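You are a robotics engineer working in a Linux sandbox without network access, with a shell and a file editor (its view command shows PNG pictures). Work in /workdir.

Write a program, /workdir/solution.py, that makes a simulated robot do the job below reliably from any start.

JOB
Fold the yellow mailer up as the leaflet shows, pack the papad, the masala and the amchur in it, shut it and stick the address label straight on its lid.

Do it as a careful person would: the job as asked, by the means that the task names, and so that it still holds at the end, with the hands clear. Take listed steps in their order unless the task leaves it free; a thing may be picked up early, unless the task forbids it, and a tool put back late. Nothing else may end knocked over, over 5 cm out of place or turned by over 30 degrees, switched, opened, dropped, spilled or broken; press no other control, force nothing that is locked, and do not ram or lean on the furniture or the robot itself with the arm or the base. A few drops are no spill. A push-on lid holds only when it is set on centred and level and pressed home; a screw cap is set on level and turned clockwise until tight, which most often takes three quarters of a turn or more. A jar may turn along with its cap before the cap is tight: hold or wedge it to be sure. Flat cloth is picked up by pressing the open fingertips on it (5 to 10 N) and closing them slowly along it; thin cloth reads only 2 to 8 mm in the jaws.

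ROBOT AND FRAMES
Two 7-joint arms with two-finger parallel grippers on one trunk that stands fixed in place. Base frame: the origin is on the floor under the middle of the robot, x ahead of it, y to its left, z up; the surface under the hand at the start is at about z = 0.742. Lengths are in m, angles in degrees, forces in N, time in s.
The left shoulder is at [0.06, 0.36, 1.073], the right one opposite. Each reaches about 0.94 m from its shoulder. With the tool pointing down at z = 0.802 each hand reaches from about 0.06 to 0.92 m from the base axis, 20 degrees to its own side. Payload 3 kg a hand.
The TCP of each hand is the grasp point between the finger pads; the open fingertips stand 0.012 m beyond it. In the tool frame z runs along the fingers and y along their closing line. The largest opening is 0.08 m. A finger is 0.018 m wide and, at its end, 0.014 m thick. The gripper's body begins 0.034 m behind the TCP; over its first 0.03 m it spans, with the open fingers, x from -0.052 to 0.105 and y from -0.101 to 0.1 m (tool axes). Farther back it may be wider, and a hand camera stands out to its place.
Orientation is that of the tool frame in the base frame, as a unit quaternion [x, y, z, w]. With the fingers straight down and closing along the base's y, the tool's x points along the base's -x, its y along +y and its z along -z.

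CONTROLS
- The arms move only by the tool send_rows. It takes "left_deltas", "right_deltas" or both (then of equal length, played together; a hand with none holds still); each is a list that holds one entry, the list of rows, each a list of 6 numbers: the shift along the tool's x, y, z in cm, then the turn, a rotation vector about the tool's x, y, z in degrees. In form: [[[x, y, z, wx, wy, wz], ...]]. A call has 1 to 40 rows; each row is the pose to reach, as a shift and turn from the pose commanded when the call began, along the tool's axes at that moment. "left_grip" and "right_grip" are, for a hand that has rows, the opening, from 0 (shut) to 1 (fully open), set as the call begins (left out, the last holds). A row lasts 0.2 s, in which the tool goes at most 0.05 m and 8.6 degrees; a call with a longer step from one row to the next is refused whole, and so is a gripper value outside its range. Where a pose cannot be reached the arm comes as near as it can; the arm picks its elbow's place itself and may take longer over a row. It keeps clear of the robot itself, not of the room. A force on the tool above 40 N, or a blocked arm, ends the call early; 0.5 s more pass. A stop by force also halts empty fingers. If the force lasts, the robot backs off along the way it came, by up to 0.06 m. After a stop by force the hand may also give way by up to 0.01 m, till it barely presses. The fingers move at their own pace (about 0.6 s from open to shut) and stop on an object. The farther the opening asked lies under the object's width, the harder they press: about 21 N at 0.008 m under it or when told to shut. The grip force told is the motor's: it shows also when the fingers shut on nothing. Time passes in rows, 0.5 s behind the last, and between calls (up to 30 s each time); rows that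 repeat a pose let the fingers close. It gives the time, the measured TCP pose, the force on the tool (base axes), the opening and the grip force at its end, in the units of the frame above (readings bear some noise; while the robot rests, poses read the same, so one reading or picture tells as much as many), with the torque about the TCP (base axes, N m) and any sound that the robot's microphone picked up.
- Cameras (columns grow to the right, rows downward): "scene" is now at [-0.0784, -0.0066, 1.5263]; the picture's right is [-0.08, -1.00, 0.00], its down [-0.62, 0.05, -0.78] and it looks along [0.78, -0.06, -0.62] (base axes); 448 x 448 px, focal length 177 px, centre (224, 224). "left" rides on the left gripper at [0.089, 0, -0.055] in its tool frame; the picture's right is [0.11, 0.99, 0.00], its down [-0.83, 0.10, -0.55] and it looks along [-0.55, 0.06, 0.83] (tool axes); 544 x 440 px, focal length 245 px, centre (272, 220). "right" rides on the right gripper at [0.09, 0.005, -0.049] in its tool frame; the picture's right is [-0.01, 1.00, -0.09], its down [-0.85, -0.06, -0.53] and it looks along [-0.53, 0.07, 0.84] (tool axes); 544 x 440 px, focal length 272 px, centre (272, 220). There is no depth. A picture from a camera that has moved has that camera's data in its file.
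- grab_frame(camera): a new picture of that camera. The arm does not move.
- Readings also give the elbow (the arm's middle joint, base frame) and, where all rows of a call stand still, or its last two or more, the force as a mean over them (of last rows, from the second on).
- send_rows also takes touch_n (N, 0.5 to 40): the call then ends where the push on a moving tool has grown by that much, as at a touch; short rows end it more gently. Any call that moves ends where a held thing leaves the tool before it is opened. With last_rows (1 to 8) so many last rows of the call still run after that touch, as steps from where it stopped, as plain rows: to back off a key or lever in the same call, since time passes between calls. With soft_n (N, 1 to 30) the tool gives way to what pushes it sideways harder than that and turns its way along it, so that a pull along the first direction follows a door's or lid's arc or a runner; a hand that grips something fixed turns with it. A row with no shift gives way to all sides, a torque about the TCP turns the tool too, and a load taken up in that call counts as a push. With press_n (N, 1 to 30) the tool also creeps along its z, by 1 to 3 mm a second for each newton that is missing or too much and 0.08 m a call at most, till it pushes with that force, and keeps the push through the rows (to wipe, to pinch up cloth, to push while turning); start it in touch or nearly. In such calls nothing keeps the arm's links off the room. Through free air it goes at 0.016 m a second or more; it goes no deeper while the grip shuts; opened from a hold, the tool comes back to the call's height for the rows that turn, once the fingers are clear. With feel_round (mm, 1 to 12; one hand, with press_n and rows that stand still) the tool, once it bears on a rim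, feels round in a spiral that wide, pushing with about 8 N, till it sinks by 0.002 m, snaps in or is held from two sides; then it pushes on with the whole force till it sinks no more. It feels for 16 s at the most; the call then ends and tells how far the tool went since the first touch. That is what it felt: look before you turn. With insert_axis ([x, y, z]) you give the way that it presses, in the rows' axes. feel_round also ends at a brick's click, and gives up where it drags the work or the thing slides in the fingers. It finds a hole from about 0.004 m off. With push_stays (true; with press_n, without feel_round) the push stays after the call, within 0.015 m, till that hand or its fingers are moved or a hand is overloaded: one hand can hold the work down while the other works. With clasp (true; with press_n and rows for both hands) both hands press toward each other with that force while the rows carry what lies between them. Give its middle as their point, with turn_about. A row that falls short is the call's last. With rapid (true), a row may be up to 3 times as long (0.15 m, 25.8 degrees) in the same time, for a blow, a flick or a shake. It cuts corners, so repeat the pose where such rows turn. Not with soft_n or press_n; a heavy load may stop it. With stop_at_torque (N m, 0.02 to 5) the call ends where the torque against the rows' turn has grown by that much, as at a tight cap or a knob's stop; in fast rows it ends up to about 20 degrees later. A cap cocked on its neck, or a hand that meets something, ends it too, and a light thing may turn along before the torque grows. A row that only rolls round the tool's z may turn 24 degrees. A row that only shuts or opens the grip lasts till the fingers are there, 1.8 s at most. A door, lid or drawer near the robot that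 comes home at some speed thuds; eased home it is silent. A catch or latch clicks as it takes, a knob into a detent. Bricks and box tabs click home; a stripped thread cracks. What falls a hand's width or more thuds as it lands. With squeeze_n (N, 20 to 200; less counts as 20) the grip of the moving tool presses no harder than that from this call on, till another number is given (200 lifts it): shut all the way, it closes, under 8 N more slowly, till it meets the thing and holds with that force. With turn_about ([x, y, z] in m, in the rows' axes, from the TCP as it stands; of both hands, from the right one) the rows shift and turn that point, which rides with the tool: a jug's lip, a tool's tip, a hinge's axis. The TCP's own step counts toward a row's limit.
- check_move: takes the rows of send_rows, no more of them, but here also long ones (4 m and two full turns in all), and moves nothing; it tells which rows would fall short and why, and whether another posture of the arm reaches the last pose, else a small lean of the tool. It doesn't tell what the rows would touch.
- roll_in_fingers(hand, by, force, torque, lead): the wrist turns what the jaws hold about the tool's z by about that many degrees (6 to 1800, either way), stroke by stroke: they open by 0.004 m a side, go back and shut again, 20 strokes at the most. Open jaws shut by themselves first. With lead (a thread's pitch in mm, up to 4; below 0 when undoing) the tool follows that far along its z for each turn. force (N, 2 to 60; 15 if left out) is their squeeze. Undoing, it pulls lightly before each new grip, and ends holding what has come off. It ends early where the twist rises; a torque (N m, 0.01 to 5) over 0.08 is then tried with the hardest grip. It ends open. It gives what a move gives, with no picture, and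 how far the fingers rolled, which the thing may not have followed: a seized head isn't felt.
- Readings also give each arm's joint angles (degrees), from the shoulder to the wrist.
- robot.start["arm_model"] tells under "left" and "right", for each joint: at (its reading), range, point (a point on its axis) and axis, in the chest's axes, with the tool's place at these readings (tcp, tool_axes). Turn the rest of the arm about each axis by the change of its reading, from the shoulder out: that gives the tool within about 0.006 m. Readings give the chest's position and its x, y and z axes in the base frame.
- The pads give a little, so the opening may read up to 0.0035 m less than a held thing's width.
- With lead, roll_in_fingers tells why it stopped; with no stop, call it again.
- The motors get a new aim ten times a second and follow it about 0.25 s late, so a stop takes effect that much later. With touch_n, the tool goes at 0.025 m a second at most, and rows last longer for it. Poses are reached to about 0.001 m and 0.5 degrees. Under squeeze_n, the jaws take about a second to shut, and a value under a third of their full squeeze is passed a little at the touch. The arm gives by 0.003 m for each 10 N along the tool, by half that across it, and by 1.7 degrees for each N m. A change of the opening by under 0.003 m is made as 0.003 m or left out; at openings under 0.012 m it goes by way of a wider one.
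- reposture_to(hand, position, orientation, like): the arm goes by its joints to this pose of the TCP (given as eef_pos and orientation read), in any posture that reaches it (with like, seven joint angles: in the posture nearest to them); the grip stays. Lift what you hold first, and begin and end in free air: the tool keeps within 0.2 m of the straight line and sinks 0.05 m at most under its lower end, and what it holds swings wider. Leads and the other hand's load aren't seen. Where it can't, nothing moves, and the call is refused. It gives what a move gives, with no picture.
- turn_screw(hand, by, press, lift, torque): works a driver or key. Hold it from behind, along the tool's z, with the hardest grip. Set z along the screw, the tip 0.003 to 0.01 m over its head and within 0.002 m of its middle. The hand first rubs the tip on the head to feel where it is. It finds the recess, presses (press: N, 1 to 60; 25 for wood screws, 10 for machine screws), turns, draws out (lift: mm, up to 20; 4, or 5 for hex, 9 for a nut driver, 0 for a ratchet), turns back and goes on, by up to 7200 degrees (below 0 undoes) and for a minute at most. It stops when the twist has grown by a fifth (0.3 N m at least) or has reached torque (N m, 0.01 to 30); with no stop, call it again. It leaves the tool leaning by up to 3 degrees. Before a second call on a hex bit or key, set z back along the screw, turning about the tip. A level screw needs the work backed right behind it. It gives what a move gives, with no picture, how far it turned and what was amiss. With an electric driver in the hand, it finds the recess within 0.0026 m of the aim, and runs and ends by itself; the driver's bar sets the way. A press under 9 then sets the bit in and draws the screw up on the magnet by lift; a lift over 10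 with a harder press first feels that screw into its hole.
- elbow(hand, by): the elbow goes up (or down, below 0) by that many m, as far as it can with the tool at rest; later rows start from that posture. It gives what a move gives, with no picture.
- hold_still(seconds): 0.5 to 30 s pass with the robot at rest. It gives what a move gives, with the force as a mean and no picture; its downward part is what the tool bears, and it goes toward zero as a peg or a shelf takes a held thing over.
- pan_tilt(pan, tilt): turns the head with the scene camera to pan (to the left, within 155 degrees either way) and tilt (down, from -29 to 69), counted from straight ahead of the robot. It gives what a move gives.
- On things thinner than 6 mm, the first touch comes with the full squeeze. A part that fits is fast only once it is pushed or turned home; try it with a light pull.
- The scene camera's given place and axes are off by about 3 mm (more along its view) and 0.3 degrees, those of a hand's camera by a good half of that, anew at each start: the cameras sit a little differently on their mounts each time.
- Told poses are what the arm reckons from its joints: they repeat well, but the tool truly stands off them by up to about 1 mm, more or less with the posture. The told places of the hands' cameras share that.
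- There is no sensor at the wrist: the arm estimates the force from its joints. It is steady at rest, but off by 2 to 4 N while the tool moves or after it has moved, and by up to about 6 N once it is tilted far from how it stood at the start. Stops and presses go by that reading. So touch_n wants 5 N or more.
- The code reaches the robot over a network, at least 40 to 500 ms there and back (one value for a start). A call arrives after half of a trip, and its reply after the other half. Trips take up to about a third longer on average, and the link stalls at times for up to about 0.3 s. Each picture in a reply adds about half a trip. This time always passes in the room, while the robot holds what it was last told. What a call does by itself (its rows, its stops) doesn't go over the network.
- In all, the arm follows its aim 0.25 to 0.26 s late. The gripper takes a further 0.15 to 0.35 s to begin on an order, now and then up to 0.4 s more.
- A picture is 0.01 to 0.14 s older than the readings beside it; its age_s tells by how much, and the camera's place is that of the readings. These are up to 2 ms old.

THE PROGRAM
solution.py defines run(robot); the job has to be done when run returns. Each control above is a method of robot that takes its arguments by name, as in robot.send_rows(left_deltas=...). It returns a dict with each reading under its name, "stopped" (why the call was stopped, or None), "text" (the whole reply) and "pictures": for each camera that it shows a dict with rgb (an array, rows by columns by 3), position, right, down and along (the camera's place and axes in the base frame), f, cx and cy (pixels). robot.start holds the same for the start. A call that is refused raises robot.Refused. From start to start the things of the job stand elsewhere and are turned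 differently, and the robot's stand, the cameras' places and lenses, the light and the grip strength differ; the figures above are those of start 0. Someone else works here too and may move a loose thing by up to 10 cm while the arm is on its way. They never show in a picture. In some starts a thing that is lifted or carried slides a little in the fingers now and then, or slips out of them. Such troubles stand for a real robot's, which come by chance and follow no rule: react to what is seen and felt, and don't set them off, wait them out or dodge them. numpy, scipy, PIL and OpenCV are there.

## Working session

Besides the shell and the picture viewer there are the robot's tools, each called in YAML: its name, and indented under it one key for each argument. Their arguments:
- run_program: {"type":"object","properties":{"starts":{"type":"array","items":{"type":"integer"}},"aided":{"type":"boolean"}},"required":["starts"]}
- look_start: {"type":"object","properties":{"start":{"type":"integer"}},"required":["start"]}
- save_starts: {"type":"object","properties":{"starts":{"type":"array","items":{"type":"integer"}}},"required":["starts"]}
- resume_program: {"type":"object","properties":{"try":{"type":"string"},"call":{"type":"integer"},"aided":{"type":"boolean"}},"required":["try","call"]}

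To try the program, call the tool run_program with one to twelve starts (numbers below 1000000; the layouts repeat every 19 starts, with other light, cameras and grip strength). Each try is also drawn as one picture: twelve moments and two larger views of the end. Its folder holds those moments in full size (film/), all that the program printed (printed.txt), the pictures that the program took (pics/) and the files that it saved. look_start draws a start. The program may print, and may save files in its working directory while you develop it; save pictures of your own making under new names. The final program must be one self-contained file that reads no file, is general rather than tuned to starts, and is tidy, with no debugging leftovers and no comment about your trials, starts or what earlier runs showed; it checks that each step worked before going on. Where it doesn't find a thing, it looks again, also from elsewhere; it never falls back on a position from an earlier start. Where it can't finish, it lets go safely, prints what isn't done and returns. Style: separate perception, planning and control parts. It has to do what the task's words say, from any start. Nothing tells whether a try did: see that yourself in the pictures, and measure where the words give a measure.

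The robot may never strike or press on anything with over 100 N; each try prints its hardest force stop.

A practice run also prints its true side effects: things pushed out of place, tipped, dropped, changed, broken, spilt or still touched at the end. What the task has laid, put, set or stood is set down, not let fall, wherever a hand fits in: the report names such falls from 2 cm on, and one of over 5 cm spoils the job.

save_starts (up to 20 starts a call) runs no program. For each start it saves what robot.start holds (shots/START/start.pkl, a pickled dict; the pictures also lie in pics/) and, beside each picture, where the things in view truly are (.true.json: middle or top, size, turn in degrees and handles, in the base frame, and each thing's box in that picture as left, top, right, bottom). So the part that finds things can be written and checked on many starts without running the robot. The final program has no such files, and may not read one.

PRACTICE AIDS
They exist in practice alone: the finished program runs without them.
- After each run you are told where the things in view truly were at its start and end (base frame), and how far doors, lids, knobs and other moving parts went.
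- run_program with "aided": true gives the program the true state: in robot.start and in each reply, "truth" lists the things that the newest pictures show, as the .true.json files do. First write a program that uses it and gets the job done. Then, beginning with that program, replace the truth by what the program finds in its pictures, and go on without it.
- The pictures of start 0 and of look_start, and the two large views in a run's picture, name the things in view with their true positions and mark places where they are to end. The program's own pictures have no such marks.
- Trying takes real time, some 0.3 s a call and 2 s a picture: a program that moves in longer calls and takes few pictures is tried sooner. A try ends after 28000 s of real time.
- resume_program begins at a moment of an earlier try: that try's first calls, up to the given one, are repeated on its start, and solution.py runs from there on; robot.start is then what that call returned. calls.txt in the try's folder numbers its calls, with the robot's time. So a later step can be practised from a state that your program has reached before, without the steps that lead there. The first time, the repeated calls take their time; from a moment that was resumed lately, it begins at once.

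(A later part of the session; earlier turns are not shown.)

```bash
cd /workdir && cat src/d_1folds.py src/d_2layout.py
```

```text
# ======================================================================================
# Planning
# ======================================================================================

BACK_OF_FINGER = JAWS / 2 + FINGER      # from the tool's axis to the back of a wide open finger
SIDE_OPENING = 0.044                    # the jaws while a side wall is rolled
SIDE_V = -0.022                         # where along a side wall the fingers work, clear of the lid


def at(block, point, twist=0, lean=(0, 0), offset=(0, 0, 0)):
    """The hand pose for a point of a block's frame. With no twist, the hand's camera is on the block's near side."""
    return tip_pose(block.to_base(point), block.yaw + 90 + twist, rz(block.yaw)[:2, :2] @ lean, offset)


def nudged(block, pose, u=0., v=0., z=0.):
    return shifted(pose, rz(block.yaw) @ (u, v, z))


def between(corners, weights):
    """Evenly spread values from corner to corner, one for each weighted unit of change."""
    values = []
    for start, end in zip(corners, corners[1:]):
        count = math.ceil(np.abs(np.subtract(end, start))[:len(weights)] @ weights)
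        values += list(np.linspace(start, end, max(count, 1) + 1)[1:])
    return values


def measuring_poses(box, hand):
    """Views of the blank from three sides and heights, which also tell how the hand's camera sits."""
    middle = box.to_base((0, 0.05, 0))
    toward = bearing(hand, middle)
    x, y = middle[:2] - 0.04 * np.array(cs(toward))
    return [np.array([x, y, box.z + z, yaw, *(10 * np.array(cs(yaw)))])
            for yaw, z in zip(toward + SIGN[hand] * np.array([-50, 15, 90]), (0.25, 0.13, 0.2))]


def aside_pose(box, hand):
    return np.array([0.42, -0.5 * SIGN[hand], box.z + 0.26, 0, 0, 0])


def watch_pose(box, hand):
    s = SIGN[hand]
    return at(box, (s * 0.18, -0.03, 0.27), s * 55, (-s * 2, 4))


def standby_pose(box, hand):
    return at(box, (SIGN[hand] * 0.23, -0.04, 0.12), SIGN[hand] * 45)


def floor_hold(box, hand, u):
    """Holds the floor down while the other hand raises the front or the back wall."""
    return at(box, (u, 0.015, 0.0045), 0, (0, 15)) if hand == 'left' else at(box, (u, -0.012, CARD), 0, (0, 3))


def crease_hold(box, hand):
    """One finger on the floor, near the back wall, and one on the side panel."""
    return at(box, (SIGN[hand] * (box.length / 2 + 0.026), box.width / 2 - 0.047, CARD))


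def panel_hold(box, hand, twist=70, lean=0):
    s = SIGN[hand]
    return at(box, (s * (box.length / 2 + box.height + 0.03), 0, CARD + lean / 1e4), s * twist, (s * lean, 0))


def wall_hold(box, hand, u, back):
    """One finger on the top edge of the front wall, the hand leaning out of the way."""
    s, v = SIGN[hand], -box.width / 2 - min(box.height * cs(box.get('front'))[0] + 0.002, 0.007)
    return at(box, (s * u, v, box.height), s * 30, (s * 16, -back), (0, s * JAWS / 2, 0))


def pry_pose(box, hinge, out, twist, opening, angle, radius, z=0.):
    """The back of a finger against a panel's free edge, `radius` from its hinge."""
    (c, s), out = cs(angle), np.array(out, float)
    point = (*(hinge + out * (radius * c + CARD / 2 * s)), CARD / 2 * (1 - c) + radius * s + z)
    return at(box, point, twist, -out, (0, -opening / 2 - FINGER, 0))


def front_pry(box):
    return (lambda *where: pry_pose(box, (0.035, -box.width / 2), (0, -1), 90, JAWS, *where)), box.height - 0.0015


def front_pose(box, angle):
    """The back of a finger under the front wall, which stands at this angle."""
    (c, s), radius = cs(angle), box.height - 0.0015
    radius, overlap = (radius, np.clip(radius * s - 0.001, 0, 0.012)) if angle <= 90 else (radius - 0.012, 0)
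    out = radius * c + CARD / 2 * s - 0.0025 * max(c, 0)
    return at(box, (0.06, -box.width / 2 - out, CARD / 2 * (1 - c) + radius * s), 90,
              (np.clip((angle - 10) / 4, 0, 15), 1), (0, -BACK_OF_FINGER, -overlap))


def back_lever(box):
    """The back wall is raised by the far edge of the left wing: that place's u, and its distance from the hinge."""
    return -box.length / 2 - 0.009, box.height + box.width - 0.0175


def back_pry(box):
    u, radius = back_lever(box)
    return (lambda *where: pry_pose(box, (u, box.width / 2), (0, 1), -71, 0, *where)), radius


def back_pose(box, angle):
    (c, s), (u, radius) = cs(angle), back_lever(box)
    radius, overlap = (radius, np.interp(angle, (50, 80), (0.005, 0.014))) if angle <= 90 else (radius - 0.014, 0)
    point = (u, box.width / 2 + radius * c + CARD / 2 * s - 0.002 * max(c, 0),
             max(0.001, CARD / 2 * (1 - c) + radius * s - overlap))
    lean = -np.clip(angle - 8, 0, 25), np.clip((angle - 10) * 0.6, 0, 15) - 1
    return at(box, point, -71 - min(19, angle / 4), lean, (0, -FINGER, 0))


def ear_pose(box, hand, wall, angle):
    """The back of a finger against an ear of the front or back wall."""
    s, t, overlap = SIGN[hand], 1 if wall == 'back' else -1, 0.012
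    out, up = cs(np.interp(angle, (-12, 15), (np.clip(box.get(wall) - 2, 74, 87), 87)))
    upward, inward, sideways = np.array([0, t * out, up]), np.array([0, -t * up, out]), np.array([s, 0., 0.])
    c, sine = cs(angle)
    along, normal = sideways * c + inward * sine, inward * c - sideways * sine
    point = (np.array([s * (box.length / 2 - 0.0033), t * box.width / 2, CARD / 2]) - normal * CARD / 2
             + upward * (0.69 * box.height - 0.0135 - t * 0.0025) + along * (0.45 * box.width - overlap * (angle >= 90)))
    twist = s * t * np.interp(angle, (15, 55), (35, 0))
    lean = np.interp(angle, (15, 55), (30, 22)) * np.array(cs(twist - 90)) * (t > 0)
    return at(box, point, twist, lean, (-t * (0.009 - overlap * (angle < 90)), s * BACK_OF_FINGER, -0.002))


def side_pose(box, hand, hinge, outer=0, curl=0, overlap=0., bite=0., lean=-1):
    """The inner finger at the free edge of a side panel whose outer wall stands at `outer`, its inner wall at
    `curl` to that. The finger first pushes with its back, then with its end, and at last pulls with its pad."""
    s, slope, radius = SIGN[hand], outer + curl, box.height - 0.002
    c, sine = cs(slope)
    if slope <= 90 - lean:
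        offset = (0, s * (SIDE_OPENING / 2 + FINGER), -overlap)
    elif slope <= 180 - lean:
        radius, offset = radius - overlap, (0, s * (SIDE_OPENING / 2 + FINGER), 0)
    else:
        radius, offset = radius - overlap - FINGER, (0, s * SIDE_OPENING / 2, 0)
    u, z = (np.array([hinge - bite, CARD / 2]) + box.height * np.array(cs(outer)) + RIM * np.array(cs(outer + curl / 2))
            + CARD / 2 * np.array([sine, -c]) + radius * np.array([c, sine]))
    return at(box, (s * u, SIDE_V, z), 0, (s * lean, 0), offset)


def side_strokes(box, hand, hinge):
    """Raises the inner panel, then the outer wall under it, and rolls the inner panel over into the box."""
    strokes = [
        [(0, 0, 0, .003, -1), (0, 2, 0, .003, -1), (0, 6, 0, .003, -1), (0, 25, .001, .003, -1),
         (0, 40, .002, .0025, -1), (0, 56, .004, .0015, 14), (0, 78, .013, 0, 16)],
        [(45, 76, .013, 0, 14)], [(90, 76, .013, 0, 8)], [(90, 90, .011, 0, 0)], [(90, 115, .007, 0, 0)],
        [(90, 140, -.002, 0, 0)]]
    strokes = [before[-1:] + stroke for before, stroke in zip([[]] + strokes, strokes)]
    return [[side_pose(box, hand, hinge, *values) for values in between(stroke, (1 / 6, 1 / 9))] for stroke in strokes]


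def lock_pose(box, hand, u, z, lean=0):
    """Astride a double wall, with the palm `z` above it; the lean swings the fingertips outward."""
    return at(box, (u, SIDE_V, box.height + z), 0, (-SIGN[hand] * lean, 0), (0, 0, -0.047))


def wing_pose(box, hand, angle, gap=0.):
    (c, sine), s, radius = cs(angle), SIGN[hand], box.height - 0.017
    point = (s * (box.length / 2 - 0.011 + radius * c + (CARD / 2 + gap) * sine),
             box.width / 2 - 0.002 - radius * sine + (CARD / 2 + gap) * c, box.height + 0.052)
    return at(box, point, 0, (s * 35, -np.interp(angle, (30, 90), (0, 8))),
              (0.008 * np.clip((90 - angle) / 10, -1, 1), s * BACK_OF_FINGER, 0))


def flap_point(box, lid, flap, radius):
    """The v and z of a point on the outside of the tuck flap."""
    (c, s), reach = cs(lid), box.width - 0.0033
    knee = np.array([box.width / 2 - reach * s, box.height + CARD / 2 + reach * c])
    c, s = cs(lid + flap)
    return knee + radius * np.array([-s, c]) + CARD / 2 * np.array([c, s])


def flap_pose(box, lid, flap, above=0.):
    """Shut fingers on the flap's edge, then on its back."""
    length = 0.9 * box.height
    radius, across = (length, 0.002) if lid + flap <= 90 else (length - 0.016, -FINGER)
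    v, z = flap_point(box, lid, flap, radius)
    return at(box, (0.025, v, z + above), 90, (0, -np.interp(lid + flap, (95, 160), (0, 15))), (0, across, 0))


def flap_way(box, *corners):
    return [flap_pose(box, *values) for values in between(corners, (0.2, 0.1))]


def knee_pose(box, lid, flap, opening, above=0.):
    """The jaws astride the crease between lid and flap, the near pad on the flap."""
    v, z = flap_point(box, lid, flap, 0.032)
    return at(box, (0, v, z + above), 90, (0, -np.interp(lid, (25, 65), (0, 25))), (0, opening / 2, 0))


def tuck_way(box, opening):
    """Slides the flap down behind the front wall while the far finger brings the lid down."""
    return [at(box, (0, v - box.width / 2, box.height + z), 90, (0, -lean), (0, opening / 2, 0))
            for lean, v, z in ((22, 0.006, 0.004), (12, -0.001, 0.003), (4, -0.002, 0.003), (0, -0.002, 0.001))]


def working_poses(box):
    """The poses that take the hands farthest from the mailer, or nearest to the table: (hand, pose, opening)."""
    poses = [('left', floor_hold(box, 'left', 0), JAWS), ('right', panel_hold(box, 'right', 90, 10), JAWS),
             ('right', flap_pose(box, 2, 0), 0), ('left', nudged(box, back_pose(box, 2), v=0.02), 0)]
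    poses += [('right', front_pose(box, angle), JAWS) for angle in (5, 145)]
    poses += [('left', back_pose(box, angle), 0) for angle in (20, 35, 150)]
    for hand, s in SIGN.items():
        poses += [(hand, pose, JAWS) for pose in (
            wall_hold(box, hand, 0.07, 18), nudged(box, wing_pose(box, hand, 0, 0.012), u=s * 0.035),
            ear_pose(box, hand, 'back', 20), ear_pose(box, hand, 'back', 140),
            *(nudged(box, ear_pose(box, hand, wall, angle), u=s * out)
              for wall in ('front', 'back') for angle, out in ((-12, 0.045), (66, 0.07))))]
        poses += [(hand, side_pose(box, hand, box.length / 2, *values), SIDE_OPENING)
                  for values in ((0, 0, 0, -0.007), (0, 56, 0.004, 0, 14))]
    return poses


PIVOT = np.array([0, 0.03, 0])          # the point of the blank about which it is dragged round
NEAREST, FARTHEST = 0.35, 0.765         # comfortable level distances of a wrist from its shoulder
SHOULDER_HEIGHT, STRETCHED = 1.073, 0.785
GRIP_HEIGHT = 0.0105                    # from the bottom of a held carton up to the fingertips
GRIP_BACK, GRIP_LEAN = 0.008, 6         # a carton is held off its middle and aslant, so that the hand clears the lid


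def shortfall(value, wanted):
    return np.maximum(wanted - value, 0)


def strain(hand, wrists):
    """How far wrist places lie outside the comfortable range of an arm."""
    distance = np.linalg.norm(wrists[..., :2] - shoulder(hand), axis=-1)
    return shortfall(distance, NEAREST) + shortfall(FARTHEST, distance)


def wrist_of(pose):
    return pose[:3] - 0.207 * tool_axes(pose)[:, 2]


def within_reach(hand, pose):
    """Leans a hand that points down toward its shoulder, about the fingertips, where the arm would be stretched."""
    arm = wrist_of(pose) - lift(shoulder(hand), SHOULDER_HEIGHT)
    excess = min(np.linalg.norm(arm) - STRETCHED, 0.05)
    if excess <= 0 or np.linalg.norm(pose[4:]) > 40:
        return pose
    return tip_pose(tip_of(pose), pose[3], pose[4:] - math.degrees(excess / 0.21) * unit(arm[:2]))


def ball_gap(block, balls):
    above = balls[..., 2] - block.z - block.height
    return (np.where(above > 0, np.hypot(np.maximum(block.gap(balls), 0), above), block.gap(balls)) - balls[..., 3]).min(-1)


def room_gap(room, balls):
    """The room that sets of balls leave to the feeder and to the leaflet, which leans back."""
    sheared = balls.copy()
    sheared[..., :2] -= 0.5 * (balls[..., 2:3] - room.table.z) * rz(room.leaflet.yaw)[:2, 1]
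    return np.minimum(ball_gap(room.feeder, balls), ball_gap(room.leaflet, sheared))


def set_out(places, points):
    """Points (or balls) given about the origin, at each of many places [x, y, yaw]."""
    c, s = np.cos(np.radians(places[..., 2:])), np.sin(np.radians(places[..., 2:]))
    out = np.broadcast_to(points, places.shape[:-1] + points.shape).copy()
    out[..., 0] = places[..., :1] + c * points[:, 0] - s * points[:, 1]
    out[..., 1] = places[..., 1:2] + s * points[:, 0] + c * points[:, 1]
    return out


def blank_balls(box, filled):
    """The flat blank about the origin, as points on its outline and, if filled, all over it."""
    outlines = [outline for outline, _ in replace(box, x=0, y=0, yaw=0, angles={}).slabs().values()]
    points = np.vstack([np.linspace(outline, np.roll(outline, 1, 0), 4, endpoint=False).reshape(-1, 3) for outline in outlines])
    points = points[np.argsort(-np.linalg.norm((points - PIVOT)[:, :2], axis=1))]
    points = points[np.unique(np.round(points / 0.025), axis=0, return_index=True)[1]]
    if filled:
        return lift(np.vstack([points] + [outline.mean(0) for outline in outlines]), 0)
    return lift(points[np.linalg.norm((points - PIVOT)[:, :2], axis=1) > 0.135], 0)


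def work_balls(box):
    """What the blank and the working hands take up about the origin."""
    balls = np.vstack([hand_balls(pose, opening) for _, pose, opening in working_poses(box.but(x=0, y=0, yaw=0))])
    return np.vstack([balls, blank_balls(box, True)])


def plan_stations(box, room, cartons):
    """Places [x, y, yaw] of the mailer at which all the work can be done, the best first."""
    box = box.but(x=0, y=0, yaw=0, front=82, back=82)
    spots = room.table.to_base(lift(plane_grid((-0.3, -0.23), (0.2, -0.05), 0.01), 0)).reshape(-1, 3)[:, :2]
    places = np.vstack([lift(spots, yaw) for yaw in range(-90, -54, 5)])
    cost = ((places[:, 2] + 75) / 15) ** 2 + ((places[:, 0] - 0.56) / 0.1) ** 2 + (places[:, 1] / 0.15) ** 2
    for hand in HANDS:
        wrists = np.array([wrist_of(pose) for worker, pose, _ in working_poses(box) if worker == hand])
        cost += (strain(hand, set_out(places, wrists)).max(1) / 0.015) ** 2
    pressed = [tip_of(panel_hold(box, 'right')) + (0, v, 0) for v in (-0.04, 0.04)] + [(-box.length / 2 - 0.07, 0, 0)]
    cost += (shortfall(-room.table.gap(set_out(places, np.vstack([box.corners(), pressed]))).max(1), 0.035) / 0.01) ** 2
    places, cost = places[np.argsort(cost)[:2000]], np.sort(cost)[:2000]
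    balls = set_out(places, work_balls(box))
    cost += (shortfall(room_gap(room, balls), 0.03) / 0.008) ** 2
    cost += sum(1.0 * (ball_gap(carton, balls) < 0.02) for carton in cartons.values())
    return places[np.argsort(cost)], np.sort(cost)


def plan_drag(box, station, room, cartons):
    """The places [x, y, yaw] through which the flat blank goes to its station: shift, turn, shift."""
    start, goal = box.to_base(PIVOT)[:2], set_out(station, PIVOT[None])[0, :2]
    spots = np.vstack([np.linspace(start, goal, 5), plane_grid(np.minimum(start, goal) - 0.1,
                                                               np.maximum(start, goal) + 0.1, 0.025).reshape(-1, 2)])
    change = wrap(station[2] - box.yaw)
    turns = [change] + [change - math.copysign(360, change)] * int(abs(change) > 130)
    corners = np.array([[(*start, 0), (*spot, first * angle), (*spot, second * angle), (*goal, angle)]
                        for spot in spots for angle in turns
                        for first, second in ((0, 0), (0.5, 0.5), (1, 1), (0, 1), (0, 0.6), (0.3, 0.7))]) + (0, 0, box.yaw)
    ways = np.concatenate([np.linspace(corners[:, k], corners[:, k + 1], 9, axis=1)[:, 1:] for k in range(3)], 1)
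    balls = set_out(ways, blank_balls(box, False) - np.r_[PIVOT, 0])
    cost = np.linalg.norm(np.diff(corners, axis=1) * (1, 1, 0.003), axis=-1).sum(1) / 0.1
    for gap, wanted, scale in ((room_gap(room, balls), 0.025, 0.005), (-room.table.gap(ways), 0.11, 0.01)):
        cost += ((shortfall(gap, min(wanted, gap[0, -1])) / scale) ** 2).mean(1)
    cost += sum(1.5 * (ball_gap(carton, balls).min(1) < 0.012) for carton in cartons.values())
    way = np.array(between(corners[cost.argmin()], (90, 90, 0.2)))
    way = way[np.r_[True, np.abs(np.diff(way, axis=0)).sum(1) > 1e-6]]
    return np.c_[set_out(way, -PIVOT[None])[:, 0, :2], way[:, 2]]


def drag_poses(box, way, height):
    """Both hands' poses, pressing on the blank either side of its pivot, as it goes along a way."""
    across = np.array([*cs(-90 - (box.yaw + way[-1, 2]) / 2), 0])
    twist = math.degrees(math.atan2(across[1], across[0]))
    twist -= 360 * round((box.yaw + 90 + twist) / 360)
    return {hand: [at(box.but(x=x, y=y, yaw=yaw), PIVOT + s * 0.1 * across + UP * height, twist + s * 90, s * 10 * across[:2])
                   for x, y, yaw in way] for hand, s in SIGN.items()}


def grip_pose(carton, hand):
    """The jaws across a carton's width, the wrist near the middle of its roll."""
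    easy = bearing(hand, carton.origin) + 20 * SIGN[hand]
    yaw = easy + wrap(carton.yaw - easy, 180)
    along = np.array([*cs(yaw), 0])
    return tip_pose(carton.origin - GRIP_BACK * along + UP * GRIP_HEIGHT, yaw, -GRIP_LEAN * along[:2])


def finger_room(carton, opening, others):
    """The room that the fingertips, open either side of a carton, leave to other things."""
    spots = [(u, side * (opening / 2 + FINGER), 0) for u in np.linspace(-0.018, 0.018, 7) for side in (-1, 1)]
    return min([other.gap(carton.to_base(spots)).min() for other in others if other is not carton], default=1)


def grip_opening(carton, others):
    openings = carton.width + np.array([0.022, 0.016, 0.011, 0.007])
    return next((opening for opening in openings if finger_room(carton, opening, others) > 0.003), openings[-1])


def grip_cost(carton, hand, room, others):
    pose = grip_pose(carton, hand)
    balls = hand_balls(pose, carton.width + 0.024)
    gap = min([room_gap(room, balls)] + [ball_gap(other, balls) for other in others])
    return (strain(hand, wrist_of(pose)) / 0.02) ** 2 + (shortfall(gap, 0.005) / 0.005) ** 2


def packing_hand(box, carton):
    return 'right' if box.to_local(carton.origin)[0] > 0 else 'left'


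def standing_lid(box):
    """The room that the lid and its wings take up while the box stands open."""
    return Block(*box.to_base((0, box.width / 2 + 0.01, 0)), box.yaw, box.length + 2 * box.height - 0.03, 0.04, 0.23)


def plan_parking(carton, box, room, others, taken):
    """Where to put a carton, clear of the balls `taken`, till it is packed: (cost, hand, place)."""
    spots = room.table.to_base(lift(plane_grid((-0.48, -0.28), (0.48, 0.28), 0.015), 0)).reshape(-1, 3)
    spots = spots[room.table.gap(spots) < -0.04]
    spots = spots[(cdist(spots + UP * 0.01, taken[:, :3]) - taken[:, 3]).min(1) > 0.035]
    places = np.vstack([lift(spots[:, :2], room.table.yaw + twist) for twist in (-45, 0, 45, 90)])
    outline = np.vstack([SQUARE, SQUARE * (0, 1)]) * (carton.length, carton.width)
    points = set_out(places, lift(outline, carton.z + 0.01))
    free = (cdist(points.reshape(-1, 3), taken[:, :3]) - taken[:, 3]).min(1).reshape(points.shape[:2])
    free = np.min([free, 0.01 - room.table.gap(points)] + [other.gap(points) - 0.01 for other in others], (0, 2))
    costs = (shortfall(free, 0.03) / 0.008) ** 2 + np.linalg.norm(places[:, :2] - carton.origin[:2], axis=1) / 0.3
    best = math.inf, None, None
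    for hand in HANDS:
        reach = (strain(hand, wrist_of(grip_pose(carton, hand))) / 0.02) ** 2
        bounds = costs + reach + (shortfall(0.03, strain(hand, places)) / 0.02) ** 2
        for index in np.argsort(bounds)[:150]:
            if bounds[index] >= best[0]:
                break
            place = carton.but(**dict(zip(('x', 'y', 'yaw'), places[index])))
            cost = (costs[index] + reach + grip_cost(place, hand, room, others)
                    + grip_cost(place, packing_hand(box, place), room, [standing_lid(box)]))
            if cost < best[0]:
                best = cost, hand, place
    return best


def plan_layout(box, room, cartons):
    """The station, and the cartons to be put out of the way first: (station, [(name, hand, place)])."""
    stations, costs = plan_stations(box, room, cartons)
    plans = []
    while len(stations) and len(plans) < 4 and not any(plan[0] < costs[0] + 3 for plan in plans):
        station, cost, moves, lying = stations[0], costs[0], [], dict(cartons)
        placed = box.but(x=station[0], y=station[1], yaw=station[2])
        swept = set_out(plan_drag(box, station, room, cartons), blank_balls(box, True) - (0, 0, 0, 0.008)).reshape(-1, 4)
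        swept = swept[np.unique(np.round(swept / 0.012), axis=0, return_index=True)[1]]
        taken = np.vstack([swept, set_out(station, work_balls(box.but(front=82, back=82)))])
        taken = taken[taken[:, 2] - taken[:, 3] < box.z + 0.05]
        for name, carton in sorted(cartons.items(), key=lambda item: -finger_room(item[1], 0.06, cartons.values())):
            if ball_gap(carton, taken) < 0.02 or grip_cost(carton, packing_hand(placed, carton), room,
                                                          [standing_lid(placed)]) > 4:
                others = [lying[key] for key in lying if key != name]
                extra, hand, lying[name] = plan_parking(carton, placed, room, others, taken)
                cost += extra
                if hand is None:
                    break
                moves.append((name, hand, lying[name]))
        plans.append((cost, station, moves))
        distinct = np.linalg.norm((stations - station) * (1, 1, 0.004), axis=1) > 0.05
        stations, costs = stations[distinct], costs[distinct]
    return min(plans, key=lambda plan: plan[0])
```

```bash
cd /workdir && cat src/d_3pack.py src/e_arms.py src/g_run.py
```

```text
def carton_watch_pose(point, hand, twist=0, height=0.13):
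    """A pose from which the hand's camera sees a place on the table from close by."""
    out = point[:2] - shoulder(hand)
    spot = shoulder(hand) + out * min(1, 0.74 / np.linalg.norm(out))
    yaw = bearing(hand, point) / 2 + twist
    return np.array([*spot, point[2] + height, yaw, *(8 * np.array(cs(yaw)))])


def way_round(box, room, hand, pose):
    """From above a pose near the table to the side of the open box: clear of its lid and the room, short, and low."""
    s, lid = SIGN[hand], standing_lid(box)
    start, end = raised(pose, 0.035), at(box, (s * (lid.length / 2 + 0.11), -0.04, 0.045), 0, (0, -GRIP_LEAN))
    spots = box.to_base(lift(plane_grid((0.14, 0.06), (0.35, 0.31), 0.04).reshape(-1, 2) * (s, 1), 0.045 + TIP))
    middles = [(start + end) / 2] + [np.r_[spot, turned] for spot in spots for turned in np.linspace(start[3:], end[3:], 3)]

    def cost(way):
        poses = np.linspace(way[:-1], way[1:], 7).reshape(-1, 6)
        balls = np.array([np.vstack([hand_balls(pose, 0.04), np.r_[pose[:3], 0.04]]) for pose in poses])
        lack = (shortfall(room_gap(room, balls), 0.03) + shortfall(ball_gap(lid, balls), 0.02)
                + strain(hand, poses) / 3)
        return ((lack / 0.006) ** 2).mean() + np.linalg.norm(np.diff(way[:, :3], axis=0), axis=1).sum() / 0.1 + way[0, 2] / 0.04

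    return list(min((raised(np.array([start, middle, end]), z) for middle in middles for z in (0, 0.07)), key=cost))


def packing_pose(box, back, u, z, v=0., tilt=0., aside=0.):
    """A held carton, whose middle lies `back` beyond the fingertips, with its bottom at u, z in the box."""
    return at(box, (u, v + 0.0017 - back, z + GRIP_HEIGHT), 0, (-tilt, -GRIP_LEAN), (0, aside, 0))


def plan_packing(box, widths, index):
    """The places (u, z, v, tilt, aside) through which a carton goes in.

    The fingers leave no room to set a carton against a wall. So the first goes in right of the middle, the second
    pushes it to the right wall and goes in left of the middle, and the third, tilted, pushes the second to the
    left wall and goes between them.
    """
    width, top = widths[index], CARD + CARTON_HEIGHT
    gap = min((box.length - 0.025 - sum(widths)) / 4, 0.007)
    edge, reach = box.length / 2 - 0.0125 - gap, box.length / 2 - 0.038
    low = max(CARD + 0.0015, box.height - 0.04 - GRIP_HEIGHT)
    over = max(low, top + 0.002 - GRIP_HEIGHT)
    if index == 0:
        return [(reach - width / 2, low)]
    if index == 1:
        u = width / 2 - reach
        return [(u, over), (edge - widths[0] - width / 2, over), (u, over), (u, low)]
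    tilt = np.clip(math.degrees((0.0695 - box.height) / 0.075), 0, 9.5)
    u = max(edge - widths[0] - gap - width, widths[1] - reach + 0.004)
    pushes = [(side, top - 0.0045, 0, tilt, width / 2) for side in (u, widths[1] - edge, widths[1] - edge + gap)]
    return pushes + [((widths[1] - widths[0]) / 2, over + 0.0005)]


LABEL_LEAN = 55                         # the fingers come at the label from aslant, one above it and one below
LABEL_GRIP = 0.0255                     # from the label's middle to the fingertips
LABEL_U = 0.12                          # where the leaflet shows the label, as a share of the mailer's length


def slanted(block, point, roll, drop=0., lean=LABEL_LEAN):
    """The fingers pointing along a block's v axis and down, the hand's camera to one side (roll is 1 or -1)."""
    return at(block, point, 90 * roll, (0, -lean), (0, drop * roll, 0))


def label_pick_way(label, roll, lean):
    return [slanted(label, (0, -LABEL_GRIP - back, 0.003 + z), roll, lean=lean)
            for back, z in ((0.05, 0.12), (0.035, 0), (0, 0), (0, 0.15))]


def label_pose(box, roll, v, z, drop=0.):
    return slanted(box, (LABEL_U * box.length, v, box.height + 0.002 + z), roll, drop)


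def label_lay_way(box, roll):
    """Brings the label's drooping far end to its place on the lid, then lowers the held end about it."""
    free = LABEL_GRIP + LABEL_SIZE[1] / 2 - 0.0005
    arc = [(0.0345 - math.sqrt(free ** 2 - z ** 2) + 0.074 * (0.04 - z), z)
           for z in (0.04, 0.035, 0.03, 0.025, 0.02, 0.016, 0.013)]
    return [label_pose(box, roll, v, z) for v, z in [(-0.02, 0.16), (-0.015, 0.05)] + arc]


def label_frame(box, pose):
    """The origin and the axes of the plane in which the fingers hold the label over the box."""
    across, ahead = rz(box.yaw)[:, 0], tool_axes(pose)[:, 2]
    return tip_of(pose), np.c_[across, ahead, np.cross(across, ahead)]


def label_correction(box, pose, held):
    """What to add to the hand's poses when the label has turned in the fingers."""
    tip, axes = label_frame(box, pose)
    back = turn(-held.yaw * axes[:, 2])
    middle = tip + axes @ (held.x, held.y, 0)
    return pose_of(tip + LABEL_GRIP * axes[:, 1] + back @ (pose[:3] - middle), back @ tool_axes(pose), pose[3]) - pose


def label_place(box):
    return Block(*box.to_base((LABEL_U * box.length, 0, box.height + 0.001)), box.yaw, *LABEL_SIZE)


def label_leave_way(box, roll):
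    """Draws the lower finger out from under the label."""
    return [label_pose(box, roll, v, z, 0.003) for v, z in ((-0.0245, 0.013), (-0.04, 0.013), (-0.06, 0.013), (-0.09, 0.16))]


def dab_pose(box, v, z, lean=0):
    """The left hand's fingertips over the label."""
    return at(box, (LABEL_U * box.length, v, box.height + 0.002 + z), -160, (-0.22 * lean, lean))


def plan_posture(arm, way, obstacles):
    """The joint angles at the first pose from which an arm follows a way best: (cost, joints)."""
    best, tried = (math.inf, None), []
    for turned, swung, rolled, wound in itertools.product((-40, 0, 40), (-50, 0, 50), (-120, -40, 40, 120), (-130, 30)):
        joints = first = arm.reach(way[0], np.array([turned, 30., swung, 125, rolled, 55, wound]))
        if first is None or any(np.abs(first - other).max() < 15 for other in tried):
            continue
        tried.append(first)
        cost = 0
        for pose in way:
            joints = arm.reach(pose, joints)
            if joints is None:
                break
            margin = np.minimum(joints - arm.range[:, 0], arm.range[:, 1] - joints).min()
            gap = min(ball_gap(block, arm.balls(joints)) for block in obstacles)
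            cost = max(cost, (shortfall(margin, 30) / 12) ** 2 + (shortfall(gap, 0.05) / 0.02) ** 2 + (joints[2] / 90) ** 2)
        else:
            best = min(best, (cost, first), key=lambda option: option[0])
    return best


def turning_poses(box, change, height):
    """Both hands' poses, pressing on the rims of the side walls, as the shut box is turned on the spot."""
    return {hand: [at(box.but(yaw=box.yaw + angle), (s * box.length / 2, 0, box.height - 0.001 + height), s * 90, (s * 12, 0))
                   for angle in np.linspace(0, change, 8)] for hand, s in SIGN.items()}


def plan_laying(arm, box, room, roll):
    laying = label_lay_way(box, roll)
    return plan_posture(arm, [laying[0], laying[-1]] + label_leave_way(box, roll)[2:], (room.table, room.feeder, box))


def plan_turning(arm, box, room):
    """How far to turn the box for labelling: the wrist cannot point the fingers straight away from the shoulder."""
    return next((change for change in (0, -15, -25) if plan_laying(arm, box.but(yaw=box.yaw + change), room, 1)[0] < 3), -35)


def plan_label(arm, label, box, room):
    """Which way round the hand takes the label: (cost, roll, way for taking it, posture at the start of that way)."""
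    plans = []
    for roll in (1, -1):
        extra, _ = plan_laying(arm, box, room, roll)
        for lean in (LABEL_LEAN, 42):
            way = label_pick_way(label, roll, lean)
            cost, taking = plan_posture(arm, way, (room.table, room.feeder, box))
            plans.append((cost + extra + (LABEL_LEAN - lean) / 4, roll, way, taking))
    return min(plans, key=lambda plan: plan[0])


# ======================================================================================
# Control
# ======================================================================================

class Failed(Exception):
    """A step did not work."""


class GaveUp(Exception):
    """A step did not work however often it was tried."""


def gentle_shares(distance, angle, step, swing):
    """Shares of a straight move, one for each row, that start and end gently."""
    distance = max(distance, 1e-6)
    longest = min(step, swing * distance / max(angle, 1e-6))
    if distance <= min(0.012, longest) * (1 + 1e-6):
        return [1.]
    for count in range(2, 9999):
        row = np.arange(count)
        sizes = np.minimum(0.006 + 0.011 * np.minimum(row + 0.6, count - 1 - row), longest)
        if sizes.sum() >= distance * (1 - 1e-6):
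            break
    return np.cumsum(sizes) / sizes.sum()


class Arms:
    """Moves the hands through poses of the base frame, and reads the robot's senses."""

    def __init__(self, robot):
        self.robot = robot
        self.reply = robot.hold_still(seconds=0.5)
        self.aim = {hand: self.pose(hand) for hand in HANDS}
        self.mounts = {camera: np.zeros(6) for camera in CAMERAS}
        self.models = {hand: ArmModel(robot.start['arm_model'][hand], self.reply['chest position']) for hand in HANDS}
        self.carrier = None         # the hand that carries something
        self.heard = False          # whether the last move made a sound
        self.moved = HANDS          # the hands that moved last

    def pose(self, hand):
        position = np.array(self.reply[hand + '_eef_pos'])
        axes = Rotation.from_quat(self.reply[hand + '_orientation']).as_matrix()
        return pose_of(position, axes, bearing(hand, position) - SIGN[hand] * self.joints(hand)[6])

    def joints(self, hand):
        return np.array(self.reply[hand + '_joint angles'])

    def force(self, hand):
        return np.array(self.reply[hand + '_force'])

    def opening(self, hand):
        return self.reply[hand + '_gripper_width']

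    def squeeze(self, hand):
        return self.reply[hand + '_finger_force']

    def look(self, camera):
        picture = self.robot.grab_frame(camera=camera)['pictures'][camera]
        balls = [hand_balls(self.pose(hand), self.opening(hand)) for hand in HANDS]
        balls += [self.models[hand].balls(self.joints(hand)) for hand in HANDS]
        return View(camera, picture, self.mounts[camera], np.vstack(balls))

    def wait(self, seconds):
        self.reply = self.robot.hold_still(seconds=seconds)

    def rows(self, hand, poses):
        start, axes = self.aim[hand][:3], tool_axes(self.aim[hand])
        return [np.r_[(pose[:3] - start) @ axes * 100,
                      Rotation.from_matrix(axes.T @ tool_axes(pose)).as_rotvec(degrees=True)].tolist() for pose in poses]

    def path(self, ways, step, swing, eased=True):
        """The poses of the hands in `ways`, row by row."""
        path = [np.array([self.aim[hand] for hand in ways])]
        ways = [[within_reach(hand, pose) for pose in np.atleast_2d(way)] for hand, way in ways.items()]
        for index in range(max(map(len, ways))):
            start = path[-1]
            change = np.array([way[min(index, len(way) - 1)] for way in ways]) - start
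            angle = (np.abs(change[:, 3]) + np.linalg.norm(change[:, 4:], axis=1)).max()
            shares = gentle_shares(np.linalg.norm(change[:, :3], axis=1).max(), angle, step, swing) if eased else [1.]
            path += [start + share * change for share in shares]
        return path[1:]

    def move(self, ways, opening=None, step=0.04, swing=8., hold=0, eased=True, **options):
        """Takes each hand in `ways` through its poses. Returns whether a touch that was asked for ended the move."""
        path = self.path(ways, step, swing, eased)
        path, restarts, self.heard, self.moved = np.array(path + path[-1:] * hold), 0, False, list(ways)
        while len(path):
            turned = np.abs(path[:40] - [self.aim[hand] for hand in ways])[..., 3:].sum(-1).max(-1)
            count = np.cumprod(turned < 150).sum()
            order = dict(options)
            for index, hand in enumerate(ways):
                order[hand + '_deltas'] = [self.rows(hand, path[:count, index])]
                if opening is not None and hand != self.carrier:
                    order[hand + '_grip'] = float(np.clip(opening / JAWS, 0, 1))
            try:
                self.reply = self.robot.send_rows(**order)
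            except self.robot.Refused as refusal:
                raise Failed(refusal) from None
            self.aim.update(zip(ways, path[count - 1]))
            stopped, self.heard = self.reply['stopped'], self.heard or 'heard' in self.reply
            short = [int(re.search(r'\d+', text).group()) for key, text in self.reply.items() if 'out of reach' in key]
            if stopped or short:
                self.aim.update({hand: self.pose(hand) for hand in (HANDS if stopped else ways)})
            if short and not stopped:
                restarts += 1
                path = path[min(short) + restarts // 2:]
                if restarts > 8:
                    raise Failed('an arm does not reach')
                path = np.array(self.path(dict(zip(ways, path.swapaxes(0, 1))), step, swing))
            elif not stopped:
                path = path[count:]
            elif 'held thing' in stopped and self.carrier:
                self.carrier = None
                raise Failed(stopped)
            elif 'held thing' in stopped and restarts < 3:
                restarts += 1
                apart = np.abs(path[:count] - [self.aim[hand] for hand in ways])[..., :3].sum((1, 2))
                path = path[apart.argmin():]
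            elif 'touch_n' in options:
                return True
            else:
                raise Failed(stopped)
        return False

    def go(self, hand, way, opening=None, **options):
        return self.move({hand: way}, opening, **options)

    def reposture(self, hand, pose, joints, splits=2):
        """Takes an arm by its joints to a pose and posture; where the robot finds no way, in several parts."""
        if joints is None:
            raise Failed('an arm does not reach')
        try:
            self.reply = self.robot.reposture_to(hand=hand, position=pose[:3].tolist(), like=joints.tolist(),
                                                 orientation=Rotation.from_matrix(tool_axes(pose)).as_quat().tolist())
            self.aim[hand] = pose.copy()
        except self.robot.Refused as refusal:
            if not splits:
                raise Failed(refusal) from None
            model, mean = self.models[hand], (self.joints(hand) + joints) / 2
            half = pose_of(raised((self.aim[hand] + pose) / 2, 0.04)[:3], model.place(mean)[2], pose[3])
            self.reposture(hand, half, model.reach(half, mean), splits - 1)
            self.reposture(hand, pose, joints, splits - 1)

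    def usual_joints(self, hand, pose, out):
        """The joint angles for a pose with the wrist unwound and the elbow so far outward, or None."""
        near = np.array([20 - 400 * out, 25, 400 * out, 125, 0, 50, SIGN[hand] * (bearing(hand, pose) - pose[3])])
        return self.models[hand].reach(pose, near, -SIGN[hand] * out)

    def settle(self, hand, goal, out):
        """Takes, in free air, the posture from which the arm arrives at a pose with its elbow so far outward."""
        wanted = self.usual_joints(hand, goal, out)
        for pose in np.linspace(goal, self.aim[hand], 10):
            wanted = None if wanted is None else self.models[hand].reach(pose, wanted)
        if wanted is not None and np.abs(wanted - self.joints(hand)).max() > 6:
            with contextlib.suppress(Failed):
                self.reposture(hand, self.aim[hand], wanted, 0)


def run(robot):
    job = Job(robot)
    steps = list(job.steps())
    try:
        while steps:
            job.attempt(*steps[0])
            del steps[0]
        print('The mailer is folded, packed, shut and labelled.')
    except GaveUp:
        with contextlib.suppress(Failed):
            job.put_back()
        job.withdraw()
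        print('Not done:', '; '.join(title for title, *_ in steps))
```

```bash
cd /workdir && sed -n 1,330p src/f_job.py
```

```text
TRIES = 3
STIFFNESS = 3000                        # of an arm along its tool, N/m
ELBOW_OUT = 0.14                        # an elbow that stands outward keeps the wrist off the other arm
USUAL_BLANK = Mailer(0, 0, 0.742, 0, 0.178, 0.107, 0.058)
BLANK_SPREADS = dict(x=0.03, y=0.03, yaw=8, length=0.015, width=0.006, height=0.005)


class Job:
    """The steps of the job. Each begins by looking where things are, and ends by checking what it did."""

    def __init__(self, robot):
        self.robot, self.arms = robot, Arms(robot)
        self.go = self.arms.go
        self.box = self.room = self.label = None
        self.station = None         # where the mailer is folded: x, y, yaw
        self.carried = None         # the carton that was last taken and not let go
        self.roll = None            # which way round the hand holds the label
        self.troubled = False       # whether something went wrong in the last step
        self.cartons, self.views = {}, []

    # ---- Small moves

    def nudge(self, hand, u=0., v=0., z=0., **options):
        self.go(hand, nudged(self.box, self.arms.aim[hand], u, v, z), **options)

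    def jaws(self, hand, opening, **options):
        self.go(hand, self.arms.aim[hand], opening, hold=1, **options)

    def press(self, hand, pose, opening=JAWS, force=18, over=0.08):
        self.go(hand, [raised(pose, over), raised(pose, 0.004)], opening)
        self.go(hand, raised(pose, -force / STIFFNESS), step=0.0015)

    def bear(self, hand, force, play=0.004):
        """Goes down till the hand presses with about this force, but not if it sinks by more than `play`."""
        lowest = self.arms.pose(hand)[2] - play
        for _ in range(7):
            missing = force - self.arms.force(hand)[2]
            if missing < 0.2 * force:
                return
            if self.arms.pose(hand)[2] < lowest:
                break
            self.nudge(hand, z=-max(0.0025, missing / STIFFNESS), step=0.002)
        raise Failed('found nothing to hold down')

    def hold_floor(self, u, over=0.08):
        self.press('left', floor_hold(self.box, 'left', u), force=20, over=over)
        self.nudge('left', v=-0.003)
        self.bear('left', 26)

    def hold_wall(self, hand, u, back=10):
        pose = wall_hold(self.box, hand, u, back)
        self.go(hand, [raised(pose, 0.03), raised(pose, 0.005)], JAWS)
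        self.bear(hand, 6, 0.01)
        self.nudge(hand, v=0.0025, step=0.002)
        self.bear(hand, 20)

    def leave_wall(self, hand):
        self.go(hand, [raised(self.arms.aim[hand], 0.03), standby_pose(self.box, hand)])

    def feel_edge(self, hand, pose_at):
        """Moves a finger along pose_at(distance) till a panel's edge holds it back. Returns that distance."""
        way, done = unit(pose_at(0.01)[:3] - pose_at(0)[:3]), -0.007
        for distance in (0.0025, 0.005, 0.0075):
            self.go(hand, [pose_at(part) for part in np.arange(distance, done + 1e-4, -0.0025)[::-1]])
            done, reached = distance, (self.arms.pose(hand) - pose_at(0))[:3] @ way
            if distance - reached > 0.0015:
                return reached - 0.0003
        raise Failed('felt no edge')

    def feel_table(self, hand, pose, opening=None):
        """Sets the fingertips on the table. Returns how much higher than reckoned it is; beyond its edge, hardly any."""
        self.go(hand, [raised(pose, z) for z in (0.04, 0.004, 0.001, -0.0015, -0.0038)], opening)
        z = self.arms.pose(hand)[2] - pose[2] + 0.0002
        if z < -0.0029:
            z = 0
            self.go(hand, raised(pose, z))
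        return z

    # ---- Looking

    def survey(self):
        """Finds and measures the blank, corrects the cameras by it, and finds everything else on the table."""
        arms = self.arms
        box, fit = find_blank(arms.look('scene'), USUAL_BLANK, BLANK_SPREADS)
        middle = box.to_base((0, 0.05, 0)) if fit > 0.5 else np.array([0.6, 0, box.z])
        above = {hand: np.array([min(middle[0] - 0.03, 0.6), middle[1] - s * 0.25, box.z + 0.36, 0, 15, 0])
                 for hand, s in SIGN.items()}
        arms.move(above, JAWS)
        self.robot.pan_tilt(pan=math.degrees(math.atan2(middle[1], middle[0])), tilt=50)
        wide = [arms.look(camera) for camera in CAMERAS]
        box, fit = max((find_blank(view, USUAL_BLANK, BLANK_SPREADS) for view in wide), key=lambda found: found[1])
        box, found = fit_edges(box, dict(BLANK_SPREADS, z=0.01), wide, blank_edge)
        if quality(found) < 0.6:
            raise Failed('the flat mailer is not to be seen')
        views, feeler = list(wide), min(HANDS, key=lambda hand: abs(np.linalg.norm(box.origin[:2] - shoulder(hand)) - 0.55))
        self.go('right', shifted(above['right'], (0, -0.1, 0)))
        for hand, s in SIGN.items():
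            for pose in measuring_poses(box, hand):
                self.go(hand, pose)
                views.append(arms.look(hand))
            if hand == feeler:
                touch = tip_pose(box.origin + CARD * UP, bearing(hand, box.origin))
                self.go(hand, [raised(touch, 0.04), raised(touch, 0.008)], 0)
                if not self.go(hand, raised(touch, -0.015), step=0.0012, touch_n=7):
                    raise Failed('felt no table')
                box = box.but(z=tip_of(arms.pose(hand))[2] - CARD + 0.0003)
                self.go(hand, raised(touch, 0.2))
            self.go(hand, shifted(above[hand], (0, -0.1 * s, -0.1)), JAWS)
        self.box, found = fit_edges(box, BLANK_SPREADS, views, blank_edge, mounts=CAMERAS)
        if quality(found) < 0.7:
            for mount in arms.mounts.values():
                mount[:] = 0
            raise Failed('the pictures of the mailer do not agree')
        table = find_table(wide[:2], self.box)
        self.label, fit = find_label(wide[:2], table)
        self.room = Room(table, find_leaflet(wide, table), feeder_under(self.label))
        self.cartons = find_cartons(wide[:2], table, (self.room.leaflet, self.room.feeder))
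        if fit < 0.5 or len(self.cartons) < len(CARTONS):
            raise Failed('the label or a carton is not to be seen')

    def track(self, **expected):
        """Looks where the mailer is now; `expected` are hinge angles that should have changed."""
        self.views = [self.arms.look(camera) for camera in CAMERAS]
        box, fit = follow_mailer(self.box.but(**expected), self.views, expected)
        if fit < 0.42:
            raise Failed('the mailer is not where it was')
        self.box = box
        return box

    def watch(self, ahead=0., **expected):
        """Takes both hands high above the mailer's sides, and looks at it from there, or else from higher up.

        Unless they go `ahead`, their cameras see the standing front wall edge-on.
        """
        poses = {hand: nudged(self.box, self.watch_pose(hand), v=ahead) for hand in HANDS}
        self.arms.move(poses, JAWS)
        with contextlib.suppress(Failed):
            return self.track(**expected)
        self.arms.move({hand: raised(pose, 0.1) for hand, pose in poses.items()})
        self.box = search_place(self.box.but(**expected), [self.arms.look(hand) for hand in HANDS], 0.28, 60)
        return self.track(**expected)

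    def watch_pose(self, hand):
        return watch_pose(self.box.but(yaw=self.station[2]), hand)

    def unwind(self, hand):
        """Takes an arm, by its joints, from any posture in free air to where it watches."""
        self.arms.reposture(hand, self.watch_pose(hand), self.arms.usual_joints(hand, self.watch_pose(hand), 0))

    def ready(self, left=ELBOW_OUT, right=ELBOW_OUT):
        """Sets the elbows, and brings both hands down from where they watch."""
        poses = {hand: standby_pose(self.box, hand) for hand in HANDS}
        for hand, out in zip(HANDS, (left, right)):
            self.arms.settle(hand, poses[hand], out)
        self.arms.move(poses, JAWS)
        return self.track()

    def folded(self, slack=10, **hinges):
        """Whether hinges are seen to rest near these angles. After trouble, they have to be seen clearly."""
        box = self.watch(0.06 * ('front' in hinges), **hinges)
        return all(box.get(name) > angle - slack and panel_quality(box, self.views, name) > 0.6 * self.troubled
                   for name, angle in hinges.items())

    def rolled(self, hand):
        """Whether a side wall is seen to stay up."""
        before = self.box
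        self.box = before.but(front=89, back=88, **{f'{hand}_{part}': 90 for part in ('rim', 'inner', 'front_ear', 'back_ear')})
        if self.folded(**{hand + '_outer': 90}):
            return True
        self.box = replace(self.box, angles=before.angles)
        self.track(**{f'{hand}_{part}': 0 for part in ('outer', 'rim', 'inner')})
        return False

    def packed(self, name):
        """Whether a carton is seen in the box, or else was let go in it and is not seen beside it."""
        box = self.watch()
        finds = [find_cartons([view], self.room.table, (), box.origin, 0.12, CARD) for view in self.views[:2]]
        seen = [found[name] for found in finds if name in found] or [self.cartons[name]]
        return any(box.gap(carton.origin) < -0.02 for carton in seen)

    def labelled(self):
        """Whether the label is seen straight on the lid."""
        box = self.watch()
        label, fit = fit_label(self.views[:2], label_place(box))
        return fit > 0.4 and abs(wrap(label.yaw - box.yaw)) < 6

    def find_carton(self, name, hand):
        """Looks for a carton from above where it last was, then from higher up and all over the table."""
        last, room = self.cartons[name], self.room
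        for twist, height, middle in ((0, 0.14, last.origin), (-30, 0.25, last.origin), (0, 0.36, None)):
            self.go(hand, carton_watch_pose(last.origin, hand, twist, height), JAWS)
            found = find_cartons([self.arms.look(hand)], room.table, (room.leaflet, room.feeder), middle)
            if name in found:
                self.cartons.update(found)
                return found[name]
        raise Failed(f'the {name} is not to be seen')

    # ---- Making room

    def take(self, name, hand):
        """Grips a carton across its width, and returns the hand's pose."""
        self.put_back()
        carton = self.find_carton(name, hand)
        self.go(hand, raised(grip_pose(carton, hand), 0.09))
        views = [self.arms.look(hand)]
        self.go(hand, raised(grip_pose(carton, hand), 0.03))
        carton, fit = fit_carton(views + [self.arms.look(hand)], carton)
        if fit < 0.5:
            raise Failed(f'the {name} is no longer there')
        pose = grip_pose(carton, hand)
        others = [other for key, other in self.cartons.items() if key != name]
        self.go(hand, raised(pose, 0.018), grip_opening(carton, others), hold=1)
        if self.go(hand, pose, touch_n=12):
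            raise Failed(f'met something beside the {name}')
        self.jaws(hand, 0, squeeze_n=20)
        if abs(self.arms.opening(hand) - carton.width) > 0.007:
            raise Failed(f'missed the {name}')
        self.arms.carrier, self.carried = hand, name
        self.cartons[name] = carton.but(width=self.arms.opening(hand) + 0.001)
        return pose

    def let_go(self, hand, opening):
        self.arms.carrier = self.carried = None
        self.jaws(hand, opening, squeeze_n=200)

    def set_down(self, place):
        hand, name = self.arms.carrier, self.carried
        self.go(hand, [raised(grip_pose(place, hand), z) for z in (0.035, 0.008, 0.001)])
        self.let_go(hand, place.width + 0.02)
        self.cartons[name] = self.cartons[name].but(x=place.x, y=place.y, yaw=place.yaw)
        self.nudge(hand, z=0.13)

    def put_back(self):
        """If a carton is still in the hand after a failure, sets it down where it was taken."""
        if self.arms.carrier and self.carried:
            self.set_down(self.cartons[self.carried])

    def park(self, name, hand, place):
        self.go(OTHER[hand], aside_pose(self.box, OTHER[hand]))
        self.go(hand, raised(self.take(name, hand), 0.035))
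        self.set_down(place)

    def make_room(self):
        """Chooses where the mailer is to be folded, and puts aside the cartons that lie in the way."""
        _, self.station, moves = plan_layout(self.box, self.room, self.cartons)
        for move in moves:
            self.attempt(f'put the {move[0]} aside', partial(self.park, *move))

    def slide(self, ways_at):
        """Presses on the mailer with both hands and takes it along their ways, which ways_at(height) gives.

        Returns the index of the poses that they reached.
        """
        for hand, way in ways_at(0.13).items():
            self.arms.settle(hand, way[0], ELBOW_OUT)
        for height, step in ((0.13, 0.04), (0.008, 0.04), (0.0015, 0.0015)):
            self.arms.move({hand: way[0] for hand, way in ways_at(height).items()}, 0.008, step)
        ways = ways_at(0.0015)
        with contextlib.suppress(Failed):
            self.arms.move({hand: way[1:] for hand, way in ways.items()}, step=0.02, swing=6, eased=False)
        reached = sum(np.linalg.norm((way - self.arms.aim[hand])[:, :2], axis=1) for hand, way in ways.items()).argmin()
        self.arms.move({hand: raised(self.arms.aim[hand], 0.09) for hand in HANDS})
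        return reached

    def drag(self):
        """Slides the blank to its station with both hands."""
        for _ in range(7):
            box, station = self.watch(), self.station
            if np.linalg.norm(box.origin[:2] - station[:2]) < 0.01 and abs(wrap(box.yaw - station[2])) < 3.5:
                return
            way = np.vstack([(box.x, box.y, box.yaw), plan_drag(box, station, self.room, self.cartons)])
            way = way[np.abs(way[:, 2] - box.yaw) < 70][:41]
            x, y, yaw = way[self.slide(partial(drag_poses, box, way))]
            self.box = box.but(x=x, y=y, yaw=wrap(box.yaw + 0.85 * (yaw - box.yaw)))
            self.robot.pan_tilt(pan=math.degrees(math.atan2(y, x)), tilt=50)
        raise Failed('the mailer does not slide into place')

    # ---- Folding

    def pry(self, hand, pose_at, radius, bite, top):
        """Lifts a flat panel by friction on its edge, so far that it stays a little off the table."""
        z = self.feel_table(hand, pose_at(0, radius + 0.007))
        radius -= self.feel_edge(hand, lambda distance: pose_at(0, radius - distance, z))
        scale = 0.055 / radius
        self.go(hand, [pose_at(angle, radius - bite, z)
                       for angle in (2 * scale, 6 * scale, *np.arange(12 * scale, top, 7 * scale), top)])
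        self.go(hand, [pose_at(angle, radius - bite * angle / top, z) for angle in (top - 8, top - 16, top - 24)]
                + [pose_at(top - 24, radius + 0.02, z)])

    def fold_front(self):
        box = self.ready(right=0.2)
        self.go('right', at(box, (0.1, -0.2, 0.1), 90), JAWS)
        if box.get('front') < 6:
            self.hold_floor(-0.035)
            self.pry('right', *front_pry(box), bite=0.0038, top=35)
            self.nudge('left', z=0.018)
            box = self.track(front=12)
            if box.get('front') < 3:
                raise Failed('the front wall did not lift')
        self.hold_floor(0.012 - box.length / 2, 0.01 if box.get('front') < 20 else 0.08)
        self.go('right', nudged(box, front_pose(box, 5), v=-0.008), step=0.01)
        self.go('right', [front_pose(box, angle) for angle in range(5, 91, 5)])
        self.box = box.but(front=86)
        box = self.track()
        self.go('right', [front_pose(box, angle) for angle in range(95, 146, 5)])
        self.arms.wait(11)
        self.go('right', [front_pose(box, angle) for angle in range(140, 49, -10)])
        self.nudge('right', 0.06, 0, 0.09)
        self.nudge('left', v=0.01, z=0.085)

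    def fold_back(self):
        """First so far that the lid's weight cannot tip the mailer; then, held from the side, all the way."""
        box = self.ready()
        self.go('left', at(box, (-0.2, 0.15, 0.1), -71), 0)
        if box.get('back') < 36:
            self.press('right', floor_hold(box, 'right', 0.05))
            if box.get('back') < 4:
                self.pry('left', *back_pry(box), bite=0.003, top=38)
            self.go('left', [nudged(box, back_pose(box, 2), v=0.008)] + [back_pose(box, angle) for angle in range(2, 87, 4)])
            self.arms.wait(9)
            self.go('left', [back_pose(box, angle) for angle in range(80, 31, -8)])
            self.go('right', [raised(self.arms.aim['right'], 0.02), at(box, (0.19, -0.005, 0.03)), at(box, (0.19, 0, 0.08), 90)])
            box = self.track(back=42)
            if box.get('back') < 22:
                raise Failed('the back wall did not rise')
        self.press('right', panel_hold(box, 'right', 90, 10), 0.068, 16)
        self.go('left', [back_pose(box, angle) for angle in range(30, 151, 4)])
        self.arms.wait(11)
```

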